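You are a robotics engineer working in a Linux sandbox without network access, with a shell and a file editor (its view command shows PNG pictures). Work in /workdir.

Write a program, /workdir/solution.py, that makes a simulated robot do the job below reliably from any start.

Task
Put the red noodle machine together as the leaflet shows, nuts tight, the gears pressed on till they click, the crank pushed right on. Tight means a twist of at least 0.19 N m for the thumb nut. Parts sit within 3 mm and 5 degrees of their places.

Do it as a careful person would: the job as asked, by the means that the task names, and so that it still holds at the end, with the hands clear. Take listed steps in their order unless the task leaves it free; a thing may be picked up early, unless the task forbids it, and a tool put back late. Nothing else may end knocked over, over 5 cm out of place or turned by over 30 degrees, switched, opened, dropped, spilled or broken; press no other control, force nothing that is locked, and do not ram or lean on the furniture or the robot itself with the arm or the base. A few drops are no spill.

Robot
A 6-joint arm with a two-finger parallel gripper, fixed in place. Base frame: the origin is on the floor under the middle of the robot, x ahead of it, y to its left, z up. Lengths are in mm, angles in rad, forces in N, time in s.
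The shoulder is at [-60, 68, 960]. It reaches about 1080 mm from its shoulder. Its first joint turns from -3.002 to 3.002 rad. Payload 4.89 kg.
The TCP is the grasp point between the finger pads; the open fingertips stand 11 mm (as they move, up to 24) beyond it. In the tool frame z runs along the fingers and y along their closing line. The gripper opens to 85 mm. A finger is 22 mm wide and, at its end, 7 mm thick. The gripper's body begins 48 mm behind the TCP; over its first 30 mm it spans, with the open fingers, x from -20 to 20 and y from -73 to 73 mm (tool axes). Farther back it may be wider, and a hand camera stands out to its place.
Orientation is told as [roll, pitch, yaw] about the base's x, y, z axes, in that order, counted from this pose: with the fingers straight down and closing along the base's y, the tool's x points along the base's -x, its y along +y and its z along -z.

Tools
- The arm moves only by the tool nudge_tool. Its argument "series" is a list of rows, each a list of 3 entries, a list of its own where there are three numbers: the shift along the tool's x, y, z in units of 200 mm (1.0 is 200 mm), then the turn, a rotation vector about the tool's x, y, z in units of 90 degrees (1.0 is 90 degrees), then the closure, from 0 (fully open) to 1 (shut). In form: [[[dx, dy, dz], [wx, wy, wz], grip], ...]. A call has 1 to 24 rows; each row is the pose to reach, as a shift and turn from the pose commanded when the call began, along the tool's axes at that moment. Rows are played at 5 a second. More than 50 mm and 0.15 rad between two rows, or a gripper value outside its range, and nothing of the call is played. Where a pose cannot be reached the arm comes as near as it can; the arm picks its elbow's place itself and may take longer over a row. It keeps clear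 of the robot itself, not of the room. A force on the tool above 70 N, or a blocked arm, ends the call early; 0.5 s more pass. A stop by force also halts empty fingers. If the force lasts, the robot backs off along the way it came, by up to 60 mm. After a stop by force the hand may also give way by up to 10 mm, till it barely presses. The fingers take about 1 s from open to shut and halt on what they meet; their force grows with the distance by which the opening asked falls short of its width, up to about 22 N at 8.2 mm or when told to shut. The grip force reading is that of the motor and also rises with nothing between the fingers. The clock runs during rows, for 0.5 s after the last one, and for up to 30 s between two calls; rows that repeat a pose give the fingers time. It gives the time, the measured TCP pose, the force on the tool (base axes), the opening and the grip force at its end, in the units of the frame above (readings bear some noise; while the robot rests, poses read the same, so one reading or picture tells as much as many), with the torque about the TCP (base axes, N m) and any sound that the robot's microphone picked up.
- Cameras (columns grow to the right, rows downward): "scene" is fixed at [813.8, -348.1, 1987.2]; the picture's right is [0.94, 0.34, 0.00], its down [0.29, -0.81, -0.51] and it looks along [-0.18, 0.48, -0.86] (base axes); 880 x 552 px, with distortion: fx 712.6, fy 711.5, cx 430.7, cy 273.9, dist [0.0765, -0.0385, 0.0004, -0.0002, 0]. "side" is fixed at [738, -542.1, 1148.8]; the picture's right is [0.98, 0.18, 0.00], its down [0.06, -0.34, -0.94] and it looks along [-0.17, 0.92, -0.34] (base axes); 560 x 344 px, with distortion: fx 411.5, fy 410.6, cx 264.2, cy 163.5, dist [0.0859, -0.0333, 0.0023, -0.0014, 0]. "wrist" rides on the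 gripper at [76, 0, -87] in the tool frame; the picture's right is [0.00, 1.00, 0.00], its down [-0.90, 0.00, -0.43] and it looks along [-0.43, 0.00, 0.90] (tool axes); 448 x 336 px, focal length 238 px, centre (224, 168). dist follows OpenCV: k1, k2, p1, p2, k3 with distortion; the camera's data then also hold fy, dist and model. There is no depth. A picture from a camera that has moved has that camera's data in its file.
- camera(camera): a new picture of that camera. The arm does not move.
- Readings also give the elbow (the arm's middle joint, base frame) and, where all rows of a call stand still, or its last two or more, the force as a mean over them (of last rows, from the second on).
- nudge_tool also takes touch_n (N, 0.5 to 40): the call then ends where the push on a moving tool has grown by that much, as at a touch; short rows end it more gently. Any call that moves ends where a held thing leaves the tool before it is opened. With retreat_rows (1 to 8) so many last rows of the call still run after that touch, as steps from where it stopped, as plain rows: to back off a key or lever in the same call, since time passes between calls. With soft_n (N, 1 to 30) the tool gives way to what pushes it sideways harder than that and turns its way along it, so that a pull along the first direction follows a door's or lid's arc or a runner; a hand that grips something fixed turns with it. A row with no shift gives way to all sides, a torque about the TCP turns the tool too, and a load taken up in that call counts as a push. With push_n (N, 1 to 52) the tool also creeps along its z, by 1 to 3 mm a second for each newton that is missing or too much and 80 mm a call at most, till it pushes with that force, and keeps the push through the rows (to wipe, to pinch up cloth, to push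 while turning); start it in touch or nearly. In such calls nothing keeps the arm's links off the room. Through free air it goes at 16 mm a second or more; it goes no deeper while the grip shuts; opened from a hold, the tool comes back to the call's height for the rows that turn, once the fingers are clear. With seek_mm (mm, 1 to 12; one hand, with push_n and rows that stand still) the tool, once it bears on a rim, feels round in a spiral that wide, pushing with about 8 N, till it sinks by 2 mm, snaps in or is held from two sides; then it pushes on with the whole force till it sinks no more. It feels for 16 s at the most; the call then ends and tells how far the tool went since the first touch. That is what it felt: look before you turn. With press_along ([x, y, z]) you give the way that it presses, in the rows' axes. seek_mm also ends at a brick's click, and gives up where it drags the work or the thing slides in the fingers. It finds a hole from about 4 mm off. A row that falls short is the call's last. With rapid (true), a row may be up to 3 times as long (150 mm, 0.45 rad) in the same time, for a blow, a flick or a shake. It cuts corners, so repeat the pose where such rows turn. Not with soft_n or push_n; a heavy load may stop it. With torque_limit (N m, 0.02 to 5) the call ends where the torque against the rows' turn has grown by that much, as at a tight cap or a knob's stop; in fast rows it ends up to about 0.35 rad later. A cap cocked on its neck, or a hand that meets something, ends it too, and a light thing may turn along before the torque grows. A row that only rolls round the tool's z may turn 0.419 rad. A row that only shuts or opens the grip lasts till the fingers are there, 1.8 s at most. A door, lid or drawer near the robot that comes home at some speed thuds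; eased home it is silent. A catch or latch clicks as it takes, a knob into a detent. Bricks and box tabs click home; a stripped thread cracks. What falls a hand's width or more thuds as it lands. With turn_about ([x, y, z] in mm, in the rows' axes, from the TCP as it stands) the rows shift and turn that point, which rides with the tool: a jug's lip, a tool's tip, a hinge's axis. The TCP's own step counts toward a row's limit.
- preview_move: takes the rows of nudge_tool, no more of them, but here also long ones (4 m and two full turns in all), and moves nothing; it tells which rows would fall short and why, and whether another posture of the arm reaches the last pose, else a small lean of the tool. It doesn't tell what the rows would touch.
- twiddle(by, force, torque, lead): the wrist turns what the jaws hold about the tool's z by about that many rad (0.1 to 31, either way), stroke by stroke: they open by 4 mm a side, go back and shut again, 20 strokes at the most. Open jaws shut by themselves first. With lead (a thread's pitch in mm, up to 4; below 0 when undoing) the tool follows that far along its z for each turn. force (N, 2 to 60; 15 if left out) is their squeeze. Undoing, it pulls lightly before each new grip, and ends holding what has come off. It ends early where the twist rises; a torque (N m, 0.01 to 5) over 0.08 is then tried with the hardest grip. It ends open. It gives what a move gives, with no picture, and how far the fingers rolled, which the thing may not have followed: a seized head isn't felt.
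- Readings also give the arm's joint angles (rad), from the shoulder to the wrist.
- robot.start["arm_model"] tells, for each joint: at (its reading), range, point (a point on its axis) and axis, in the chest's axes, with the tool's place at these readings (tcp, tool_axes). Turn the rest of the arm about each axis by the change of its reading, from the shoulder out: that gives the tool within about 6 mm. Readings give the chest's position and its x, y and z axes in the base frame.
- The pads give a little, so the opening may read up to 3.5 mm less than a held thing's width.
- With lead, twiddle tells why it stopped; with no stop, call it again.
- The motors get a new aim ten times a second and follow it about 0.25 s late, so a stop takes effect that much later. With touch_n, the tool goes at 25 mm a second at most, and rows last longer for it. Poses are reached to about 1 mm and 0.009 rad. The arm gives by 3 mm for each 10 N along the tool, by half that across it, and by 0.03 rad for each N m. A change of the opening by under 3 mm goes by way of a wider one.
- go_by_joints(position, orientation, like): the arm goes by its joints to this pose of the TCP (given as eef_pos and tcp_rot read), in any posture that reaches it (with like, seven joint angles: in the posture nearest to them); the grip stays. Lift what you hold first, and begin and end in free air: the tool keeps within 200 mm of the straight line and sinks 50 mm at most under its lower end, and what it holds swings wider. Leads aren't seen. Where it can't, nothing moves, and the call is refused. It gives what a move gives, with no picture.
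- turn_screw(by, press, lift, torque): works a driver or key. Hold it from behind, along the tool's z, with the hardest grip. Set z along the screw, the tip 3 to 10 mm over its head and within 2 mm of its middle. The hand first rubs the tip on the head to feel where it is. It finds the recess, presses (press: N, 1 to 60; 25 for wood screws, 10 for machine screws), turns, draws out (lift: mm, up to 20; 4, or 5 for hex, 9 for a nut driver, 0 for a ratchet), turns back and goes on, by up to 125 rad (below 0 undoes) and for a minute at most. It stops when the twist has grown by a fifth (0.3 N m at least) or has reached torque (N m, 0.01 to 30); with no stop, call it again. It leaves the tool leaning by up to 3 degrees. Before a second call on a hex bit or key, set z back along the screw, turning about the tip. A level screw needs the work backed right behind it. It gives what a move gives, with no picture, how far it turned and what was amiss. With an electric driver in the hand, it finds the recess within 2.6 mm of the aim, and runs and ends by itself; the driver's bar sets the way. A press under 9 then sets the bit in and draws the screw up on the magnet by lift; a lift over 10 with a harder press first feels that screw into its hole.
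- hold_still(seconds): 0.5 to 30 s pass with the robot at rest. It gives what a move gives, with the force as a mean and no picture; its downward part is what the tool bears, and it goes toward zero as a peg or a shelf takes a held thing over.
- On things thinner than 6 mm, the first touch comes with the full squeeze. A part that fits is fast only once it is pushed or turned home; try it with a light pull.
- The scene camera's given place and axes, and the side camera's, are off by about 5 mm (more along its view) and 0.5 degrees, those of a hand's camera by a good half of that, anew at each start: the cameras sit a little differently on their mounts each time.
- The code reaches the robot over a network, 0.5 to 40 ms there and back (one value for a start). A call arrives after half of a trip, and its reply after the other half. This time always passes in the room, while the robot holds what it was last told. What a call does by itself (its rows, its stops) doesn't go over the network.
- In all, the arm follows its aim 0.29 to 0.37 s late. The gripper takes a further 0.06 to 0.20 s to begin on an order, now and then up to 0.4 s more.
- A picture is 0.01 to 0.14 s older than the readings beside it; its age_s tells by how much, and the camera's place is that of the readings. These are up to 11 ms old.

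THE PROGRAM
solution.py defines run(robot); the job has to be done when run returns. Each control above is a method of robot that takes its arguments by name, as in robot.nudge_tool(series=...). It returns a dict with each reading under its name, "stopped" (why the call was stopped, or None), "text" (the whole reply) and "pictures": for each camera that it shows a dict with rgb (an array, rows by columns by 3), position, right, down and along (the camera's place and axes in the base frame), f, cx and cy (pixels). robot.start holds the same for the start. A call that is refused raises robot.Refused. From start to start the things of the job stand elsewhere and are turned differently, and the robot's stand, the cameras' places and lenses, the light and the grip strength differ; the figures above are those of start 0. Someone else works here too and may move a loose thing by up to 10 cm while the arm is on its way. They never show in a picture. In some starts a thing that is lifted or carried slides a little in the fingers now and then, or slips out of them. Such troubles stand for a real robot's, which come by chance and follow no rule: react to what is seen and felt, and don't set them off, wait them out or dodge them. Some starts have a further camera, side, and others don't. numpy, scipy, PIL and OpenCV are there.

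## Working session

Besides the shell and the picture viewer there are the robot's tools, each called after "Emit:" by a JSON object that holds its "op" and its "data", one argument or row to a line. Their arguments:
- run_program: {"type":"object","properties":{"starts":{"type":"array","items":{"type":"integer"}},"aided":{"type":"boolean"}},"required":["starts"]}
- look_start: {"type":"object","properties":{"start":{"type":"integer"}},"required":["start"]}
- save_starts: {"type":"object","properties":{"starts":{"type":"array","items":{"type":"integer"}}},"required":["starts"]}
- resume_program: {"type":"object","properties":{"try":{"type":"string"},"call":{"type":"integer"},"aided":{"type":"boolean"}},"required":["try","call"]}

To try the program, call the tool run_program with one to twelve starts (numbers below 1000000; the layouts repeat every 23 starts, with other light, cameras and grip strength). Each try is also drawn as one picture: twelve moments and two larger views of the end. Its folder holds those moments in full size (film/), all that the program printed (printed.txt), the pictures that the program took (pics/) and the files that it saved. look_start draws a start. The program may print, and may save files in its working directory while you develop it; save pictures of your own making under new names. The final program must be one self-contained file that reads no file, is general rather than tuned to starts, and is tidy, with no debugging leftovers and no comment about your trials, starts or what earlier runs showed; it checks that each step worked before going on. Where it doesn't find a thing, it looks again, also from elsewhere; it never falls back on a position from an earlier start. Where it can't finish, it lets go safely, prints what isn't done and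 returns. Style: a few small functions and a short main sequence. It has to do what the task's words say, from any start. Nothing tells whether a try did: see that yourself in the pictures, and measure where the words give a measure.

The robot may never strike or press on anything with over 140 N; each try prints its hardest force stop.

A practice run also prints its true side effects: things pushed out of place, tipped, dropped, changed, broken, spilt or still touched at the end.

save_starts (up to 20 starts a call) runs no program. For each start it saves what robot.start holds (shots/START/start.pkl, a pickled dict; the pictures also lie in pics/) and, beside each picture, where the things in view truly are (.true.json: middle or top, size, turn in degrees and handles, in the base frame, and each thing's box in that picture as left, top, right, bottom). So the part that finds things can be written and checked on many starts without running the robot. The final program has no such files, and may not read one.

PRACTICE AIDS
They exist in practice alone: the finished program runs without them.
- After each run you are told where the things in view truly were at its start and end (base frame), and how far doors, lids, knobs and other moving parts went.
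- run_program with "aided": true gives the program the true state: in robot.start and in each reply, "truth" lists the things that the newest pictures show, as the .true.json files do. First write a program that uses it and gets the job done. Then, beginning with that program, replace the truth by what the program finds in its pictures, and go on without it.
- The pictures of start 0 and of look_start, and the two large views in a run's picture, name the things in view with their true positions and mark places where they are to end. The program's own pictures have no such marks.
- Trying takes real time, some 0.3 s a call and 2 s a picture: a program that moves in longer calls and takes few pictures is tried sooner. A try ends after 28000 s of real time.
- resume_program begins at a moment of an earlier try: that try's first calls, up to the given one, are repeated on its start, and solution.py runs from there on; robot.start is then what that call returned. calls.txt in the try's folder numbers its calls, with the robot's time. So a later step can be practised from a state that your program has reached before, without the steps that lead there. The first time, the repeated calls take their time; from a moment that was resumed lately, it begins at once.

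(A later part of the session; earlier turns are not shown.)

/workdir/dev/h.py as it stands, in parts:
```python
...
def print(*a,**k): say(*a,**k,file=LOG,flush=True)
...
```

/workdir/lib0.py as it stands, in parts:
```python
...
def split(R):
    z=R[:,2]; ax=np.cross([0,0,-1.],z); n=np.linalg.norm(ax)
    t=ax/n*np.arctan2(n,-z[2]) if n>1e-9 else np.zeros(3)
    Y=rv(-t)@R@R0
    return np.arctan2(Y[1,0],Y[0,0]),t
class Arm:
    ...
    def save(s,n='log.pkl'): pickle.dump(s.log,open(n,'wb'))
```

```bash
cd /workdir; cat > mont.py <<'EOF'
import sys,glob,os
from PIL import Image, ImageDraw
d,a,b,out=sys.argv[1],int(sys.argv[2]),int(sys.argv[3]),sys.argv[4]
fs=[f for f in glob.glob(d+'/pics/*_wrist.png') if a<=int(os.path.basename(f).split('_')[0])<=b]
fs.sort(key=lambda f:int(os.path.basename(f).split('_')[0]))
step=int(sys.argv[5]) if len(sys.argv)>5 else 1
fs=fs[::step]
n=len(fs); c=4; r=(n+c-1)//c
im=Image.new('RGB',(448*c,336*r))
for i,f in enumerate(fs):
    p=Image.open(f).convert('RGB'); ImageDraw.Draw(p).text((3,3),os.path.basename(f),fill=(255,255,0)); im.paste(p,(448*(i%c),336*(i//c)))
im.save(out); print(n)
EOF
ls runs/030_start77/pics | grep png | sort -n | tail -45 | tr '\n' ' '; echo; ls runs/030_start80/pics | grep png | sort -n | tail -110 | tr '\n' ' '; python3 mont.py runs/030_start77 770 890 m77.png; cat runs/030_start77/pics/885_wrist.json; cat src/e_vision.py
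```

```text
720_wrist.png 735_wrist.png 740_wrist.png 743_wrist.png 749_wrist.png 753_wrist.png 758_wrist.png 761_wrist.png 768_wrist.png 775_wrist.png 789_wrist.png 794_wrist.png 797_wrist.png 803_wrist.png 807_wrist.png 812_wrist.png 815_wrist.png 822_wrist.png 829_wrist.png 836_wrist.png 843_wrist.png 850_wrist.png 857_wrist.png 868_wrist.png 876_wrist.png 879_wrist.png 885_wrist.png 892_wrist.png 895_wrist.png 901_wrist.png 908_wrist.png 911_wrist.png 917_wrist.png 924_wrist.png 927_wrist.png 933_wrist.png 940_wrist.png 943_wrist.png 950_wrist.png 957_wrist.png 960_wrist.png 966_wrist.png 973_wrist.png 976_wrist.png 982_wrist.png 
775_wrist.png 778_wrist.png 784_wrist.png 788_wrist.png 793_wrist.png 796_wrist.png 810_wrist.png 815_wrist.png 818_wrist.png 824_wrist.png 828_wrist.png 834_wrist.png 837_wrist.png 851_wrist.png 856_wrist.png 859_wrist.png 865_wrist.png 869_wrist.png 874_wrist.png 877_wrist.png 891_wrist.png 896_wrist.png 899_wrist.png 905_wrist.png 913_wrist.png 916_wrist.png 919_wrist.png 923_wrist.png 926_wrist.png 929_wrist.png 933_wrist.png 936_wrist.png 941_wrist.png 944_wrist.png 947_wrist.png 950_wrist.png 953_wrist.png 956_wrist.png 959_wrist.png 963_wrist.png 966_wrist.png 969_wrist.png 972_wrist.png 975_wrist.png 978_wrist.png 981_wrist.png 985_wrist.png 988_wrist.png 993_wrist.png 996_wrist.png 999_wrist.png 1003_wrist.png 1007_wrist.png 1010_wrist.png 1014_wrist.png 1017_wrist.png 1021_wrist.png 1024_wrist.png 1027_wrist.png 1030_wrist.png 1033_wrist.png 1036_wrist.png 1039_wrist.png 1043_wrist.png 1046_wrist.png 1049_wrist.png 1052_wrist.png 1055_wrist.png 1058_wrist.png 1061_wrist.png 1067_wrist.png 1070_wrist.png 1082_wrist.png 1089_wrist.png 1092_wrist.png 1104_wrist.png 1111_wrist.png 1114_wrist.png 1126_wrist.png 1133_wrist.png 1136_wrist.png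 1140_wrist.png 1143_wrist.png 1146_wrist.png 1150_wrist.png 1153_wrist.png 1156_wrist.png 1159_wrist.png 1162_wrist.png 1165_wrist.png 1168_wrist.png 1171_wrist.png 1174_wrist.png 1177_wrist.png 1181_wrist.png 1184_wrist.png 1187_wrist.png 1190_wrist.png 1193_wrist.png 1196_wrist.png 1199_wrist.png 1205_wrist.png 1208_wrist.png 1220_wrist.png 1227_wrist.png 1230_wrist.png 1242_wrist.png 1249_wrist.png 1252_wrist.png 1264_wrist.png 18
{"position": [843.8, -564.8, 967.2], "right": [-0.0182, -0.9993, 0.0335], "down": [-0.9691, 0.0258, 0.2453], "along": [-0.2459, -0.0281, -0.9689], "f": 237.5, "cx": 224.0, "cy": 168.0, "age_s": 0.049}# ---------------------------------------------------------------- seeing

CELL, PAD = 2., 135                  # the search maps: mm per cell, cells of margin
NEARBY = np.array([(0, 0, 0), (5, 0, 0), (-5, 0, 0), (0, 5, 0), (0, -5, 0)])        # where a fit is begun from
LEVEL = (3, 3, .1, .001, .001, .03)  # how far a fit may give when the thing lies level
NUDGES = [m * row for row in np.diag([5, 5, 6, .2, .2, .2]) for m in BOTH]
EVERY_WAY = [(np.cos(2.4 * k), np.sin(2.4 * k), z / np.sqrt(1 - z * z)) for k, z in enumerate(np.linspace(.99, -.99, 80))]
FULL_TURN = np.arange(120) * np.pi / 60


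def some(items, count):
    return items[np.unique(np.linspace(0, len(items) - 1, count).astype(int))]


class View:
    """A picture with its camera's place; free marks the pixels that may be used."""

    def __init__(self, picture, gain=1.):
        axes = Rotation.from_matrix(np.transpose([picture[k] for k in ('right', 'down', 'along')]))
        self.T = pose(*picture['position'], *axes.as_rotvec())
        self.K = np.array([[picture['f'], 0, picture['cx'] - .5], [0, picture.get('fy', picture['f']), picture['cy'] - .5], [0, 0, 1]])
        rgb = cv2.undistort(picture['rgb'], self.K, np.array(picture['dist'])) if 'dist' in picture else picture['rgb']
        self.image = cv2.GaussianBlur((rgb * gain).astype('f4'), (0, 0), .6)
        self.free = np.zeros(rgb.shape[:2], 'u1')
        self.free[3:-3, 3:-3] = 1

    def on_hand(self, tool, width, mount):
        """Seats the view on the hand, and masks the fingers out."""
        self.nominal = placed(self.T, moved(tool, CAMERA[:3, 3]))
        self.T, self.tool = self.nominal @ mount, tool
        for solid in fingers(width):
            hull = cv2.convexHull(self.project(moved(tool, solid.reshape(-1, 3))).round().astype('i4'))
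            cv2.fillConvexPoly(self.free, hull, 0)
            cv2.polylines(self.free, [hull], True, 0, 5)
        return self

    def project(self, points):
        h = moved(inv(self.T), points) @ self.K.T
        return h[..., :2] / np.maximum(h[..., 2:], 1)

    def shows(self, points, others=()):
        """Which points lie in the picture, clear of the fingers and of the other things."""
        u, v = np.clip(self.project(points).round(), 0, np.array(self.free.shape[::-1]) - 1).astype(int).T
        shown = self.free[v, u] > 0
        for other in others:
            back = inv(other.T)
            shown[shown] = ~other.shape.hides(moved(back, self.T[:3, 3]), moved(back, points[shown]))
        return shown

    def colours(self, points, others=()):
        return self.image[tuple(self.project(points[self.shows(points, others)]).round().astype(int).T[::-1])]

    def match(self, thing, reach, others=()):
        """Looks up to reach pixels across each visible edge of a thing for the picture's edge.

        Gives the offsets, the edges' strengths, the points, and the pixels that each point crosses per mm of its travel.
        """
        i = thing.shape.visible(moved(inv(thing.T), self.T[:3, 3]))
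        i = i[self.shows(moved(thing.T, thing.shape.points[i]), others)]
        points = moved(thing.T, thing.shape.points[i])
        if not len(i):
            return np.zeros(0), np.zeros(0), points, points
        at = self.project(points)
        along = unit(self.project(points + .1 * thing.shape.along[i] @ thing.T[:3, :3].T) - at)
        across, steps = along[:, ::-1] * (1, -1), np.arange(-reach - 1, reach + 1.01, .5)
        strips = [cv2.remap(self.image, ((at + k * along)[:, None] + steps[:, None] * across[:, None]).astype('f4'),
                            None, cv2.INTER_CUBIC, borderMode=cv2.BORDER_REPLICATE) for k in (-1, 0, 1)]
        profile = sum(strips) / 3
        slope, askew = norm(profile[:, 2:] - profile[:, :-2], axis=2), norm(strips[2] - strips[0], axis=2)[:, 2:-2] / 2
        before, here, after, steps = slope[:, :-2], slope[:, 1:-1], slope[:, 2:], steps[2:-2]
        merit = ((here >= before) & (here > after)) * np.sqrt(here) * np.exp(-(steps / (reach + .5)) ** 2)
        best = np.arange(len(i)), merit.argmax(1)
        bend = np.minimum((before - 2 * here + after)[best], -1e-6)
        offset = steps[best[1]] + np.clip((before - after)[best] / bend / 4, -.5, .5)
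        strength = np.clip((here[best] - 2) / 12, 0, 1) * (merit[best] > 0) * np.exp(-(askew[best] / (.35 * here[best] + 1)) ** 2)
        seen = moved(inv(self.T), points)
        rates = np.c_[across, -np.sum(across * seen[:, :2], 1) / seen[:, 2]] * self.K[0, 0] / seen[:, 2:]
        return offset, strength, points, rates @ self.T[:3, :3].T


def rates_about(T, points, rates):
    """Pixels crossed per shift along, and per turn about, the axes of T."""
    rates = rates @ T[:3, :3]
    return np.c_[rates, np.cross(moved(inv(T), points), rates)]


def fit(thing, views, spread, others=(), reaches=(5, 3, 2, 1.5, 1.5), pivot=None, mount_spread=(0,) * 6):
    """A copy of the thing whose edges match the views; spread says how far it may give along and about the pivot's axes.

    With mount_spread the camera's seat on the hand is fitted as well, and the views are corrected.
    """
    pivot = pose(*thing.centre) if pivot is None else pivot
    spread, total = np.r_[spread, mount_spread], np.zeros(12)
    others = [t for t in others if any(t.may_hide(thing, view.T[:3, 3]) for view in views)]
    for reach in reaches:
        matches = [view.match(thing, reach, others) for view in views]
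        offset, strength, points, rates = (np.concatenate(v) for v in zip(*matches))
        by_mount = np.vstack([-rates_about(view.T, *m[2:]) for view, m in zip(views, matches)])
        slopes, step = np.c_[rates_about(pivot, points, rates), by_mount] * spread, np.zeros(12)
        for _ in range(5):
            weighted = slopes.T * strength / (1 + ((offset - slopes @ step) * 4 / reach) ** 2)
            step = np.linalg.solve(weighted @ slopes + np.eye(12), weighted @ offset - total)
        total += step
        thing = thing.carried(pivot @ pose(*(step * spread)[:6]) @ inv(pivot))
        for view in views:
            view.T = view.T @ pose(*(step * spread)[6:])
    hits, shares = np.sqrt(strength) * np.exp(-((offset - slopes @ step) / .7) ** 2), unit(rates @ thing.T[:3, :3]) ** 2
    by_axis = (hits @ shares + 5 * hits.sum() / (len(hits) + 10)) / (shares.sum(0) + 5)
    thing.support, thing.evidence = np.prod(by_axis) ** (1 / 3), np.sum(hits - .3)
    return thing


def has_colour(rgb, colour):
    r, g, b = np.moveaxis(rgb, -1, 0) + 3
    return {'red': (r > 1.5 * g) & (r > 1.5 * b), 'blue': (b > 1.7 * r) & (b > 1.2 * g), 'brass': (g > 1.4 * b) & (g > .6 * r),
            'black': (g < 80) & (b < 1.45 * r) & (r < 1.4 * g), 'steel': (g > 70) & (b < 1.25 * r) & (g < 1.6 * b), None: g > 0}[colour]


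def colours_of(thing, views, others=()):
    return np.vstack([view.colours(moved(thing.T, thing.shape.inner), others) for view in views])


class EdgeMaps:
    """The edges that several views agree on, over level planes above a patch of the table.

    An edge is a complex number with twice its angle, so that clutter cancels out.
    """

    def __init__(self, views, patch, half):
        self.views, self.levels = views, {}
        self.size = tuple(int(h * 2 / CELL) for h in half)
        self.corner = patch @ pose(-half[0], -half[1])

    def mean(self, height, measure):
        """A measure of the pictures, laid onto the plane at a height and averaged over the views."""
        total, count = 0, .5
        for view in self.views:
            P = (inv(view.T) @ shifted(self.corner, UP * height))[:3]
            P = np.c_[P[:, :2] * CELL, P[:, 3]]
            image, free = (cv2.warpPerspective(a, view.K @ P, self.size, flags=cv2.INTER_LINEAR | cv2.WARP_INVERSE_MAP)
                           for a in (view.image, view.free.astype('f4')))
            y, x = np.ogrid[:self.size[1], :self.size[0]]
            depth = ((P[2, 0] * x + P[2, 1] * y + P[2, 2]) / (view.T[2, 3] - self.corner[2, 3])).astype('f4')
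            weight = cv2.erode(free, None) * np.clip(1.8 - depth, .02, 1) * (depth > 0)
            total, count = total + weight * measure(image), count + weight
        return total / count

    @staticmethod
    def edges(image):
        image = np.sqrt(image + 10)
        edge = ((cv2.Sobel(image, -1, 0, 1, ksize=1) - 1j * cv2.Sobel(image, -1, 1, 0, ksize=1)) ** 2).sum(2)
        return edge / (abs(edge) + cv2.GaussianBlur(abs(edge), (0, 0), 1.5) + .15)

    def level(self, height):
        if height not in self.levels:
            edges = np.pad(self.mean(height, self.edges), PAD)
            self.levels[height] = edges.real.astype('f4'), edges.imag.astype('f4')
        return self.levels[height]

    def room(self):
        """For each cell, how far it is to anything but plain table or tray."""
        busy = cv2.GaussianBlur(self.mean(2, lambda image: abs(self.edges(image))), (0, 0), 1.5)
        seen = self.mean(2, lambda image: 1)
        plain = np.pad(((busy < .2 * seen) & (seen > .4))[1:-1, 1:-1], 1)
        return cv2.distanceTransform(plain.astype('u1'), cv2.DIST_L2, 3) * CELL

    def stamp(self, planes, points, shares):
        """For each cell, the weighted sum of padded planes at points around it."""
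        (w, h), total = self.size, np.zeros(self.size[::-1], 'f4')
        for plane, (x, y), share in zip(planes, (points[:, :2] / CELL).round().astype(int) + PAD, shares):
            cv2.scaleAdd(plane[y:y + h, x:x + w], share, total, total)
        return total

    def search(self, shape, rest, turns, count):
        """The likeliest poses of a shape that lies as rest says, anywhere and turned by any of the given angles."""
        i = shape.visible(moved(inv(rest), moved(rest, shape.centre) + (3, 5, 2000)))
        i = some(i[abs(shape.along[i] @ rest[2, :3]) < .7], 90)
        points, inner = moved(rest, shape.points[i]), moved(rest, some(shape.inner, 23))
        double = (shape.along[i] @ (rest[0, :3] + 1j * rest[1, :3])) ** 2
        weights = 1 / np.sqrt((abs(double - double[:, None]) < 1).sum(1))
        planes = [plane for z in points[:, 2] for plane in self.level(5 * round(z / 5))]
        if shape.colour:
            tint = np.pad(self.mean(inner[:, 2].mean(), lambda image: has_colour(image, shape.colour)), PAD).astype('f4')
        best, which = np.full(self.size[::-1], -1.), np.zeros(self.size[::-1])
        for turn in turns:
            shares = (double * np.exp(2j * turn) * weights / weights.sum()).view(float)
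            score = self.stamp(planes, moved(pose(rz=turn), points).repeat(2, 0), shares)
            if shape.colour:
                share = self.stamp([tint] * len(inner), moved(pose(rz=turn), inner), [1 / len(inner)] * len(inner))
                score = share + score if shape.colour == 'black' else score * (np.minimum(share, .6) + .1)
            which[score > best] = turn
            best = np.maximum(best, score)
        found = []
        for _ in range(count):
            y, x = np.unravel_index(best.argmax(), best.shape)
            found.append(Thing(shape, self.corner @ pose(x * CELL, y * CELL, rz=which[y, x]) @ rest))
            cv2.circle(best, (int(x), int(y)), int(4 + (shape.radius / 40) ** 2), -1, -1)
        return found


def nearest_views(thing, views, count):
    points = moved(thing.T, thing.shape.points[::7])
    merit = [view.shows(points).mean() / norm(thing.centre - view.T[:3, 3]) for view in views]
    return [views[i] for i in np.argsort(merit)[::-1][:count]]


def measure(thing, views, others, spread=(6, 6, 3, .04, .04, .15), reaches=(5, 3, 2, 1.5, 1.5)):
    """Fits a resting thing, and lowers its support if its colour is wrong."""
    views = nearest_views(thing, views, 4)
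    thing = fit(thing, views, spread, others, reaches)
    right = has_colour(colours_of(thing, views, others), thing.shape.colour)
    thing.support *= min(1, 1.25 * right.sum() / (len(right) + 1))
    return thing


def is_racked(shape, rest):
    """Whether a rest is in a rack, above the tray's floor."""
    return Thing(shape, rest).bottom > TRAY_FLOOR + 1


def settle(part, views, others, table, may_lean=True):
    """Measures a part from close by; it is taken to lie level, on a tray or beside it, unless a lean fits clearly better."""
    def measured(T, spread):
        return measure(Thing(part.shape, T), views, others, spread, reaches=(8, 5, 3, 2, 1.5))
    leaning, tries = measured(part.T, (4, 4, 2, .02, .02, .03)), []
    leaning.evidence -= .08 * abs(leaning.evidence) + 8
    for rest in HANDLING[part.shape].rests:
        up = part.T[:3, :3] @ rest[2, :3]
        for floor in (table, table - TRAY_FLOOR)[:2 - is_racked(part.shape, rest)]:
            if up[2] > .9 and abs(floor + rest[2, 3] - part.T[2, 3]) < 9:
                level = placed(pose(0, 0, 0, *np.cross(up, UP)) @ part.T, np.r_[part.T[:2, 3], floor + rest[2, 3]])
                tries += [measured(level @ pose(*by @ rest[:3, :3]), LEVEL) for by in NEARBY]
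    tries += [leaning] * (may_lean or not tries)
    return max((t for t in tries if t.support >= max(u.support for u in tries) / 2), key=lambda t: t.evidence)


def best_way_round(thing, views, others):
    """Tries a thing that looks much the same when turned about, from places nearby."""
    ways = 4 if thing.shape is GEAR else 2
    twins = [placed(pose(rz=2 * np.pi * k / ways) @ thing.T, thing.T[:3, 3]) for k in range(ways)]
    tries = [measure(Thing(thing.shape, T @ pose(*by)), views, others, reaches=(5, 2.5, 1.5)) for T in twins for by in NEARBY]
    return measure(max(tries, key=lambda t: t.evidence), views, others, reaches=(3, 2, 1.5, 1.5))


def surest(tries, others, least, depth):
    """The tries of some merit, the surest first, that are not inside another thing by more than depth."""
    found = []
    for thing in sorted(tries, key=lambda t: -t.merit):
        if thing.merit > least and not any(thing.overlaps(t, depth) for t in others + found):
            found.append(thing)
    return found


def find(shape, rests, maps, others, count, turns=FULL_TURN, least=.2):
    """Up to count things of a shape on the maps' patch, the surest first, none of them inside another thing."""
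    guesses = [g for rest in rests for g in maps.search(shape, rest, turns, 20 + 4 * count)]
    tries = [measure(g, maps.views, others, reaches=(5, 2.5, 1.5)) for g in guesses if not any(g.overlaps(t, 5) for t in others)]
    likely = dict.fromkeys(tries[:count + 1] + sorted(tries, key=lambda t: -t.merit)[:3 + 2 * count])
    return surest([best_way_round(t, maps.views, others) for t in likely], others, least, 1.5)[:count]


def climb(thing, views, others):
    """Shifts and leans a thing every way for as long as it then fits better; a fit that ends inside the table is marked down."""
    while True:
        pivot = pose(*thing.centre)
        tries = [measure(thing.carried(pivot @ pose(*by) @ inv(pivot)), views, others, (4, 4, 4, .1, .1, .1), (5, 2.5, 1.5)) for by in NUDGES]
        best = max(tries, key=lambda t: t.evidence)
        if best.evidence < thing.evidence + 3:
            break
        thing = best
    sunk = np.clip(TABLE - 2.5 - thing.bottom, 0, 4)
    thing.support, thing.evidence = thing.support - .03 * sunk, thing.evidence - 15 * sunk
    return thing


def find_fallen(shape, maps, others, ups=()):
    """The likeliest places of a part in any of its rests, or with one of these directions up, maybe on top of other things."""
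    fits = []
    for lie, count in [(rest, 10) for rest in HANDLING[shape].rests] + [(lie, 2) for lie in lying(shape, *ups)]:
        stacks = [[guess.carried(pose(z=lift)) for lift in (0, 8, 16)] for guess in maps.search(shape, lie, FULL_TURN, count)]
        clear = [next((g for g in stack if not any(g.overlaps(t, 4) for t in others)), None) for stack in stacks]
        fits += [measure(g, maps.views, others, (6, 6, 6, .1, .1, .15), (7, 4, 2.5, 1.5)) for g in clear if g]
    likely = dict.fromkeys(fits[:1] + sorted(fits, key=lambda t: -t.evidence)[:5] + sorted(fits, key=lambda t: -t.support)[:5])
    found = surest([climb(best_way_round(t, maps.views, others), maps.views, others) for t in likely], others, .25, 3)
    return sorted(found, key=lambda t: -t.evidence)


def blue_blobs(maps, size):
    """The blue areas on a patch, each as how unlike it is to a rectangle of that size, and its middle."""
    blobs = []
    for gain, gap in itertools.product((.85, 1, 1.2, 1.4), (9, 23)):
        blue = (maps.mean(8, lambda image: has_colour(image * (1 / gain, 1, 1), 'blue')) > .02).astype('u1')
        blue = cv2.morphologyEx(cv2.morphologyEx(blue, cv2.MORPH_OPEN, np.ones((3, 3))), cv2.MORPH_CLOSE, np.ones((gap, gap)))
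        for outline in cv2.findContours(blue, cv2.RETR_EXTERNAL, cv2.CHAIN_APPROX_SIMPLE)[0]:
            (middle, sides, _), area = cv2.minAreaRect(outline), cv2.contourArea(cv2.convexHull(outline))
            if area * CELL ** 2 > .3 * np.prod(size):
                misfit = abs(np.sort(sides) * CELL / np.sort(size) - 1).sum() - area / np.prod(sides)
                blobs.append((misfit, moved(maps.corner, np.r_[middle, 0] * CELL)))
    return blobs


def by_outline(tray, views, others, table):
    """Measures a tray flat on the table by its blue outline alone, which its shadow does not touch."""
    views = [copy(view) for view in views]
    for view in views:
        view.image = np.clip(view.image[..., 2:] - view.image[..., :1], 0, 30).repeat(3, 2) * 2
    flat = Thing(TRAY_OUTLINE, pose(*tray.T[:2, 3], table, rz=yaw_of(tray.T)))
    return Thing(TRAY, fit(flat, views, (5, 5, .01, 1e-4, 1e-4, .02), others, reaches=(10, 7, 5, 3, 2, 1.5)).T)


def find_rollers(maps, others):
    """The rollers lie side by side in a rack: those of the best row of four through any likely one."""
    rows = []
    for seed in find(SMOOTH, ROLLER.rests[:1], maps, others, 3):
        tries = [best_way_round(Thing(SMOOTH, seed.T @ pose(y=RACK_PITCH * k)), maps.views, others) for k in range(-3, 4)]
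        rows += [tries[k:k + 4] for k in range(4)]
    return surest(max(rows, key=lambda row: sum(roller.merit for roller in row), default=[]), others, .2, 1.5)


def name_rollers(rollers, views):
    """The two yellowest rollers are ribbed; of the others, the one with a long shaft is the drive roller."""
    def yellowness(roller):
        r, _, b = np.median(colours_of(roller, nearest_views(roller, views, 4)), 0) + 3
        return r / b
    rollers = sorted(rollers, key=yellowness)
    long = [best_way_round(Thing(DRIVE, r.T), views, []) for r in rollers[:2]]
    k = int(np.argmax([a.evidence - b.evidence for a, b in zip(long, rollers)]))
    return [long[k], rollers[1 - k]] + [Thing(RIBBED, r.T) for r in rollers[2:]]
```

View /workdir/m77.png

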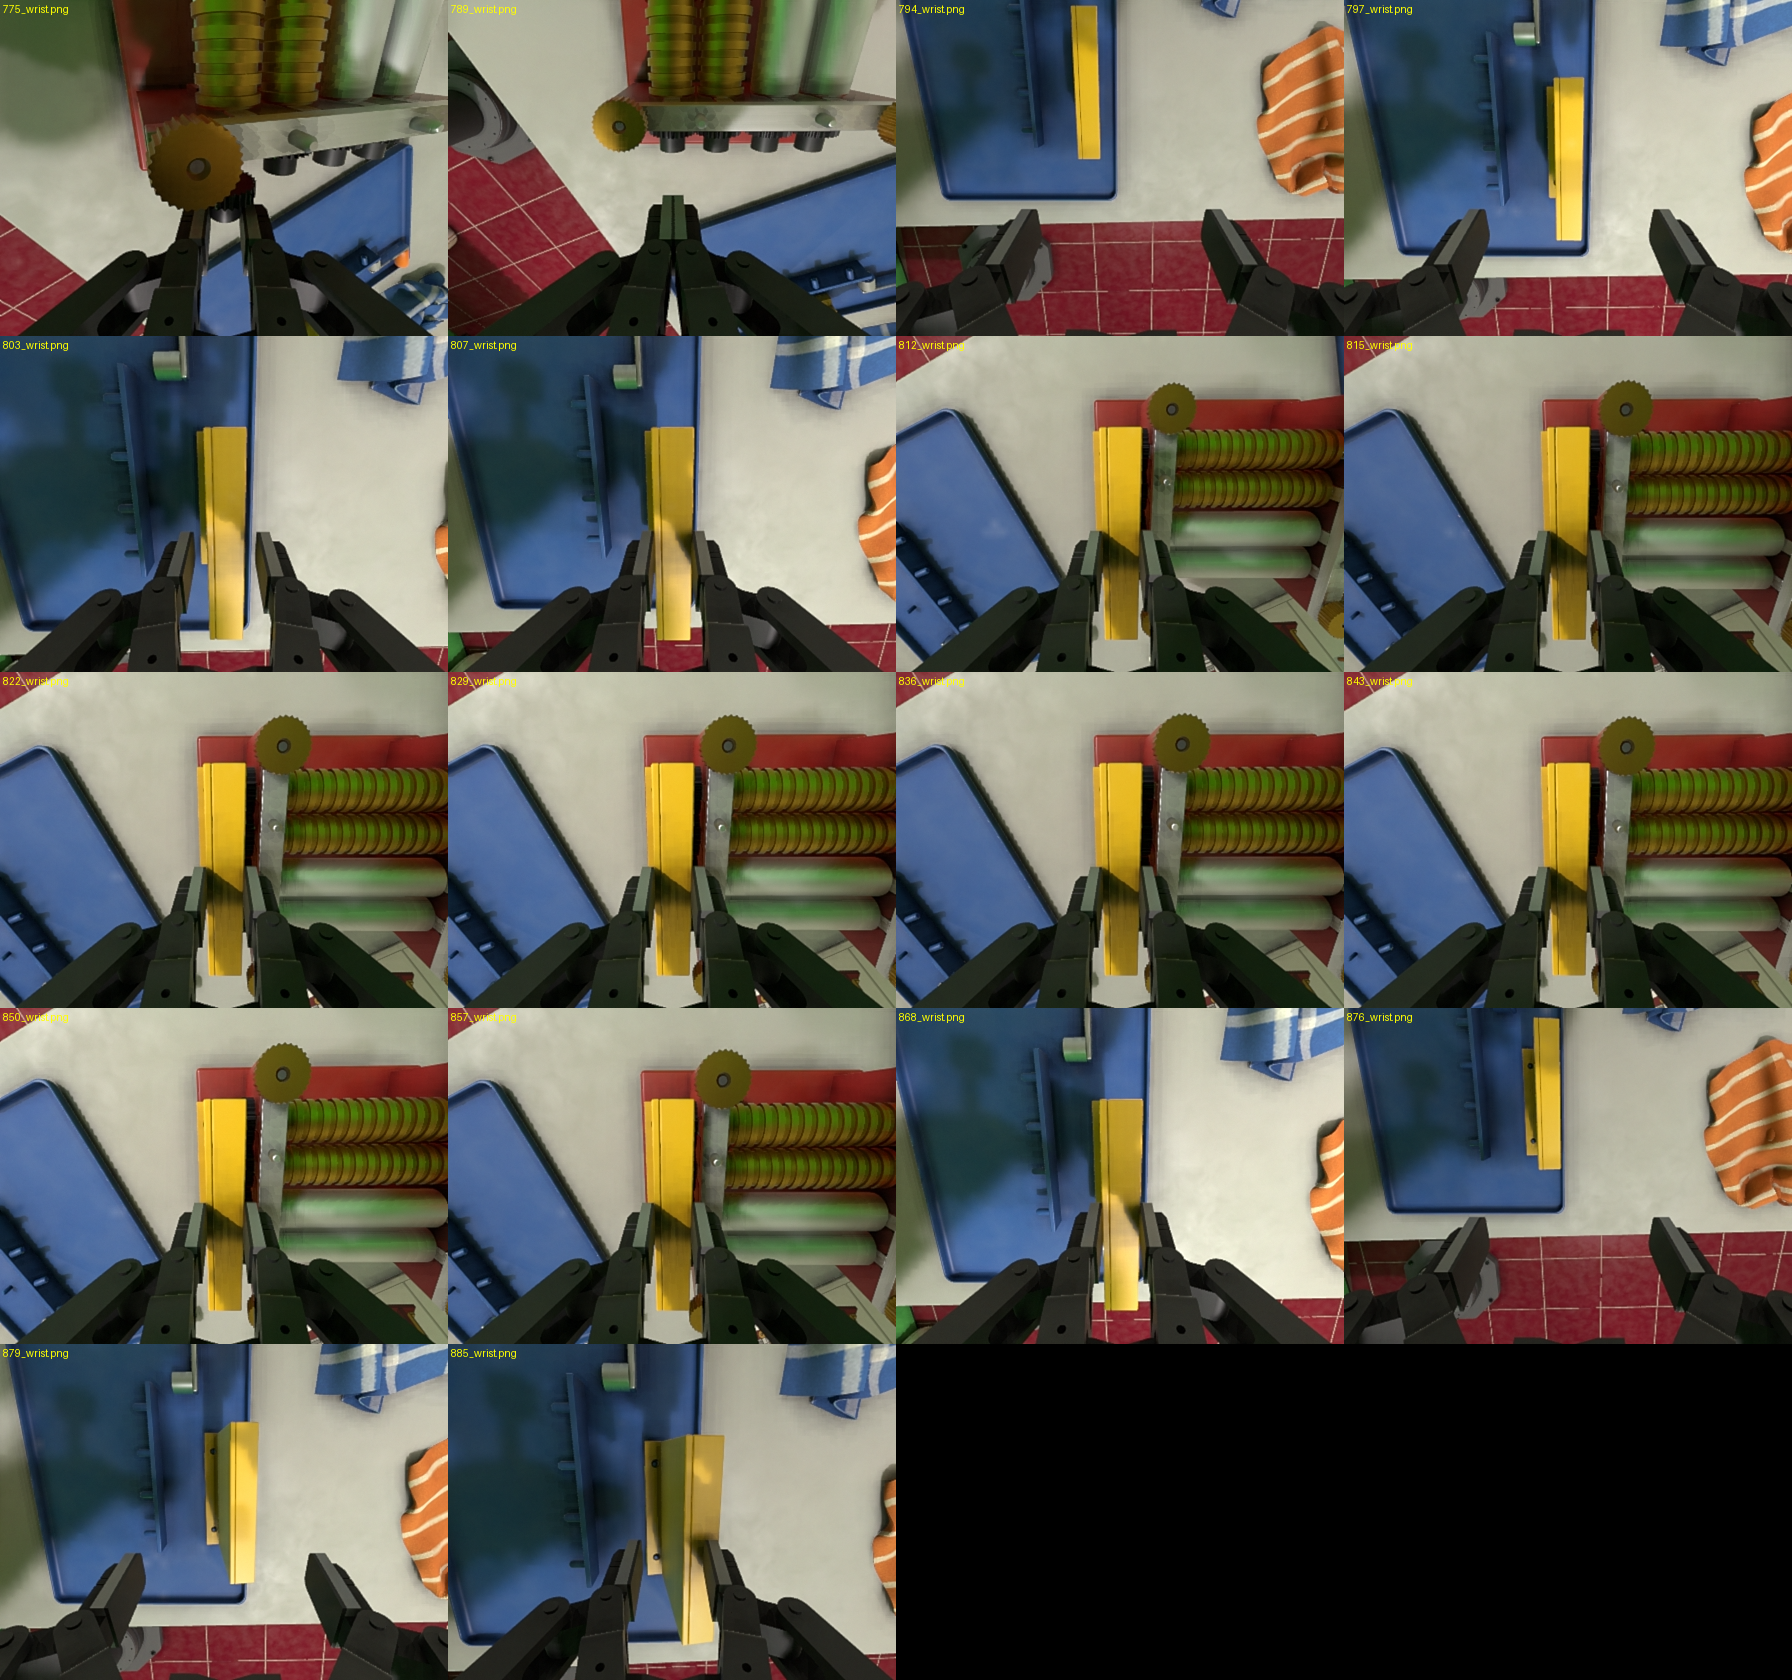

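```bash
cd /workdir; python3 - <<'EOF'
import glob,os
from PIL import Image, ImageDraw
d='runs/030_start80'
ns=[913,916,919,923,926,1043,1049,1061,1067,1070,1082,1089,1092,1104,1114,1126]
im=Image.new('RGB',(448*4,336*4))
for i,n in enumerate(ns):
    p=Image.open(f'{d}/pics/{n:03d}_wrist.png').convert('RGB'); ImageDraw.Draw(p).text((3,3),str(n),fill=(255,255,0)); im.paste(p,(448*(i%4),336*(i//4)))
im.save('m80.png')
EOF
cat src/a_geom.py | sed -n 1,181p | grep -n "def \|^class \|^[A-Z_]* = " ; cat src/c_arm.py
```

```text
16:UP = np.array([0., 0., 1.])
19:class Failure(Exception):
23:class Trouble(Failure):
29:def pose(x=0., y=0., z=0., rx=0., ry=0., rz=0.):
36:def turn_of(T):
40:def yaw_of(T):
44:def moved(T, points):
48:def shifted(T, by):
52:def placed(T, at):
57:def unit(v):
61:def wrap(angle):
65:def prism(axis, outline, start, end):
69:def box(x0, x1, y0, y1, z0, z1):
73:def rod(axis, radius, start, end, centre=(0, 0)):
78:def faces(solid):
88:def edge_samples(solid, gap, hole):
100:class Shape:
103:    def __init__(self, name, solids, holes=(), colour=None, gap=2.):
120:    def distance(self, points):
124:    def hides(self, eye, points):
132:    def visible(self, eye):
138:class Thing:
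141:    def __init__(self, shape, T):
145:    def centre(self):
149:    def merit(self):
154:    def bottom(self):
157:    def carried(self, T):
160:    def distance(self, points):
163:    def gap(self, other, far):
174:    def overlaps(self, other, depth):
177:    def may_hide(self, other, eye):
# ---------------------------------------------------------------- the arm

DOWN = pose(ry=np.pi)                # the tool at zero roll, pitch and yaw
CAMERA = pose(76.3, 0, -86.7) @ pose(ry=-.4457) @ pose(rz=np.pi / 2)
HOUSING = Shape('wrist joint', [rod(2, 65, -65, 65)], gap=10)


def tip_reach(width):
    """How far the fingertips stand beyond the TCP at an opening."""
    return np.sqrt(57.5 ** 2 - (width / 2 - 5.5) ** 2) - 33.2


def fingers(width):
    """The two fingers and the palm as solids in the tool frame."""
    tip, w = tip_reach(width), width / 2
    outlines = [(11, [(w, tip), (w + 7, tip), (w + 7.5, tip - 38), (w, tip - 38)]),
                (9, [(w + 7, tip - 6.5), (w + 12, tip - 6.5), (w + 14.5, tip - 11), (w + 15, tip - 38), (w + 7, tip - 38)]),
                (19, [(w + 2, tip - 38), (w + 15, tip - 33), (w + 32, tip - 48), (w + 34, -55), (10, -55)]),
                (20, [(0, -48), (40, -48), (40, -60), (0, -60)])]
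    return [prism(0, np.array(outline) * (m, 1), -half, half) for half, outline in outlines for m in BOTH]


@lru_cache(None)
def hand_shape(width):
    """Fingers, body, wrist and camera in the tool frame."""
    return Shape('hand', fingers(width) + [box(-20, 20, -66, 66, -90, -55), rod(2, 44, -260, -78), box(50, 98, -22, 22, -112, -76)], gap=4)


def tilt_of(T):
    return np.arccos(np.clip(-T[2, 2], -1, 1))


def lean_and_yaw(T):
    """Splits a tool's orientation into a lean from the vertical and a turn about the vertical."""
    axis = np.cross(-UP, T[:3, 2])
    lean = unit(axis) * np.arctan2(norm(axis), -T[2, 2])
    return lean, yaw_of(pose(0, 0, 0, *-lean) @ T @ DOWN)


def tool_at(point, yaw, lean=(0, 0, 0)):
    return pose(*point, *lean) @ pose(rz=yaw) @ DOWN


class Arm:
    """Moves the tool and keeps the latest readings."""
    JOINTS = [0, 1, 3, 4, 5, 6]

    def __init__(self, robot):
        self.robot, self.closure, self.least_width, self.heard = robot, 0., None, ''
        self.note(robot.start)
        model, chest = robot.start['arm_model'], np.array(robot.start['chest position'])
        self.home, self.limits, self.pivots, self.axes = (
            np.array(model[k])[self.JOINTS] for k in ('at', 'range', 'point', 'axis'))
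        self.pivots = self.pivots + chest
        self.home_tool = pose(*(model['tcp'] + chest))
        self.home_tool[:3, :3] = np.transpose(model['tool_axes'])

    def note(self, reply):
        self.reply, self.width = reply, reply['width']
        self.heard += str(reply.get('heard', ''))
        self.T = pose(*reply['eef_pos'], *Rotation.from_euler('xyz', reply['tcp_rot']).as_rotvec()) @ DOWN
        if self.least_width and self.width < self.least_width:
            self.least_width = None
            raise Trouble('the part slipped out of the fingers')
        return reply

    def links(self, q):
        """The tool's pose, and a point on each joint's axis with its direction, at these joint angles."""
        link, pivots, axes = np.eye(4), [], []
        for pivot, axis, angle in zip(self.pivots, self.axes, q - self.home):
            pivots.append(moved(link, pivot))
            axes.append(link[:3, :3] @ axis)
            turn = pose(0, 0, 0, *axis * angle)
            turn[:3, 3] = pivot - moved(turn, pivot)
            link = link @ turn
        return link @ self.home_tool, np.array(pivots), np.array(axes)

    def joints_for(self, T):
        """Joint angles that reach T with the elbow up, some travel to spare and the hand off the robot, or None."""
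        out = T[:2, 3] - self.pivots[0, :2]
        swing = np.arctan2(out[1], out[0]) - np.arcsin(min(1, 134 / norm(out)))
        q = np.array([swing, .5, 1.4, 1.9, np.pi / 2, wrap(swing - lean_and_yaw(T)[1])])
        for _ in range(20):
            tool, pivots, axes = self.links(q)
            error = np.r_[(T - tool)[:3, 3] / 300, turn_of(T @ inv(tool))]
            if abs(error).max() < 1e-3:
                q[5] = wrap(q[5])
                inside = np.all(abs(q - self.limits.mean(1)) < np.diff(self.limits)[:, 0] / 2 - .06)
                unfolded = q[2] > .25 and .6 < q[4] < 2.5 and (tilt_of(T) < .7 or norm((pivots[3] - pivots[0])[:2]) > 330)
                return q if inside and unfolded else None
            J = np.vstack([np.cross(axes, tool[:3, 3] - pivots).T / 300, axes.T])
            step = np.linalg.solve(J.T @ J + 1e-4 * np.eye(6), J.T @ error)
            q += step * min(1, .4 / abs(step).max())
        return None

    def wrist_joints(self, T):
        """The housings of the wrist's joints, which come low where the tool leans far."""
        q = self.joints_for(T) if tilt_of(T) > .45 else None
        return [] if q is None else [Thing(HOUSING, pose(*at)) for at in (*self.links(q)[1][3:5], moved(T, (0, 0, -242)))]

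    def reaches(self, *poses):
        return all(self.joints_for(T) is not None for T in poses)

    def play(self, path, **options):
        """Runs through the poses; returns why it stopped early, or None."""
        origin = self.T
        for k in range(0, len(path), 24):
            steps = [inv(origin) @ T for T in path[k:k + 24]]
            rows = [[(S[:3, 3] / 200).tolist(), (turn_of(S) / (np.pi / 2)).tolist(), self.closure] for S in steps]
            if self.note(self.robot.nudge_tool(series=rows, **options))['stopped']:
                return self.reply['stopped']
            origin = path[k:k + 24][-1]
        return None

    def within_reach(self, T):
        """T, drawn toward the robot if it is too far out."""
        for back in range(0, 400, 15):
            near = shifted(T, -back * unit(T[:3, 3] * (1, 1, 0))) @ pose(rz=back / 2000)
            if self.reaches(near):
                return near
        return T

    def route(self, start, goal, step=40.):
        """Poses along a straight line; the wrist turns the way round that its range allows."""
        (lean0, yaw0), (lean1, yaw1) = lean_and_yaw(start), lean_and_yaw(goal)
        shift, turn = (goal - start)[:3, 3], wrap(yaw1 - yaw0)
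        if abs(turn) > .1 or norm(shift) > 60:
            a, b = self.joints_for(start), self.joints_for(goal)
            if a is not None and b is not None:
                about = (b[0] - b[5]) - (a[0] - a[5])
                turn = about + wrap(turn - about)
        count = int(max(norm(shift) / step, (abs(turn) + norm(lean1 - lean0)) / .13)) + 1
        return [tool_at(start[:3, 3] + shift * t, yaw0 + turn * t, lean0 + (lean1 - lean0) * t) for t in np.arange(1, count + 1) / count]

    def line(self, goal, step=40., **options):
        return self.play(self.route(self.T, goal, step), **options)

    def press(self, way, force, rows=8, **options):
        """Creeps along a way until the tool pushes with that force."""
        return self.play([self.T] * rows, push_n=force, press_along=(way @ self.T[:3, :3]).tolist(), **options)

    def open_to(self, width):
        self.closure, self.least_width = float(np.clip(1 - width / 85, 0, 1)), None
        self.play([self.T])

    def rest(self):
        self.note(self.robot.hold_still(seconds=.5))

    def picture(self):
        return self.robot.camera(camera='wrist')['pictures']['wrist']
```

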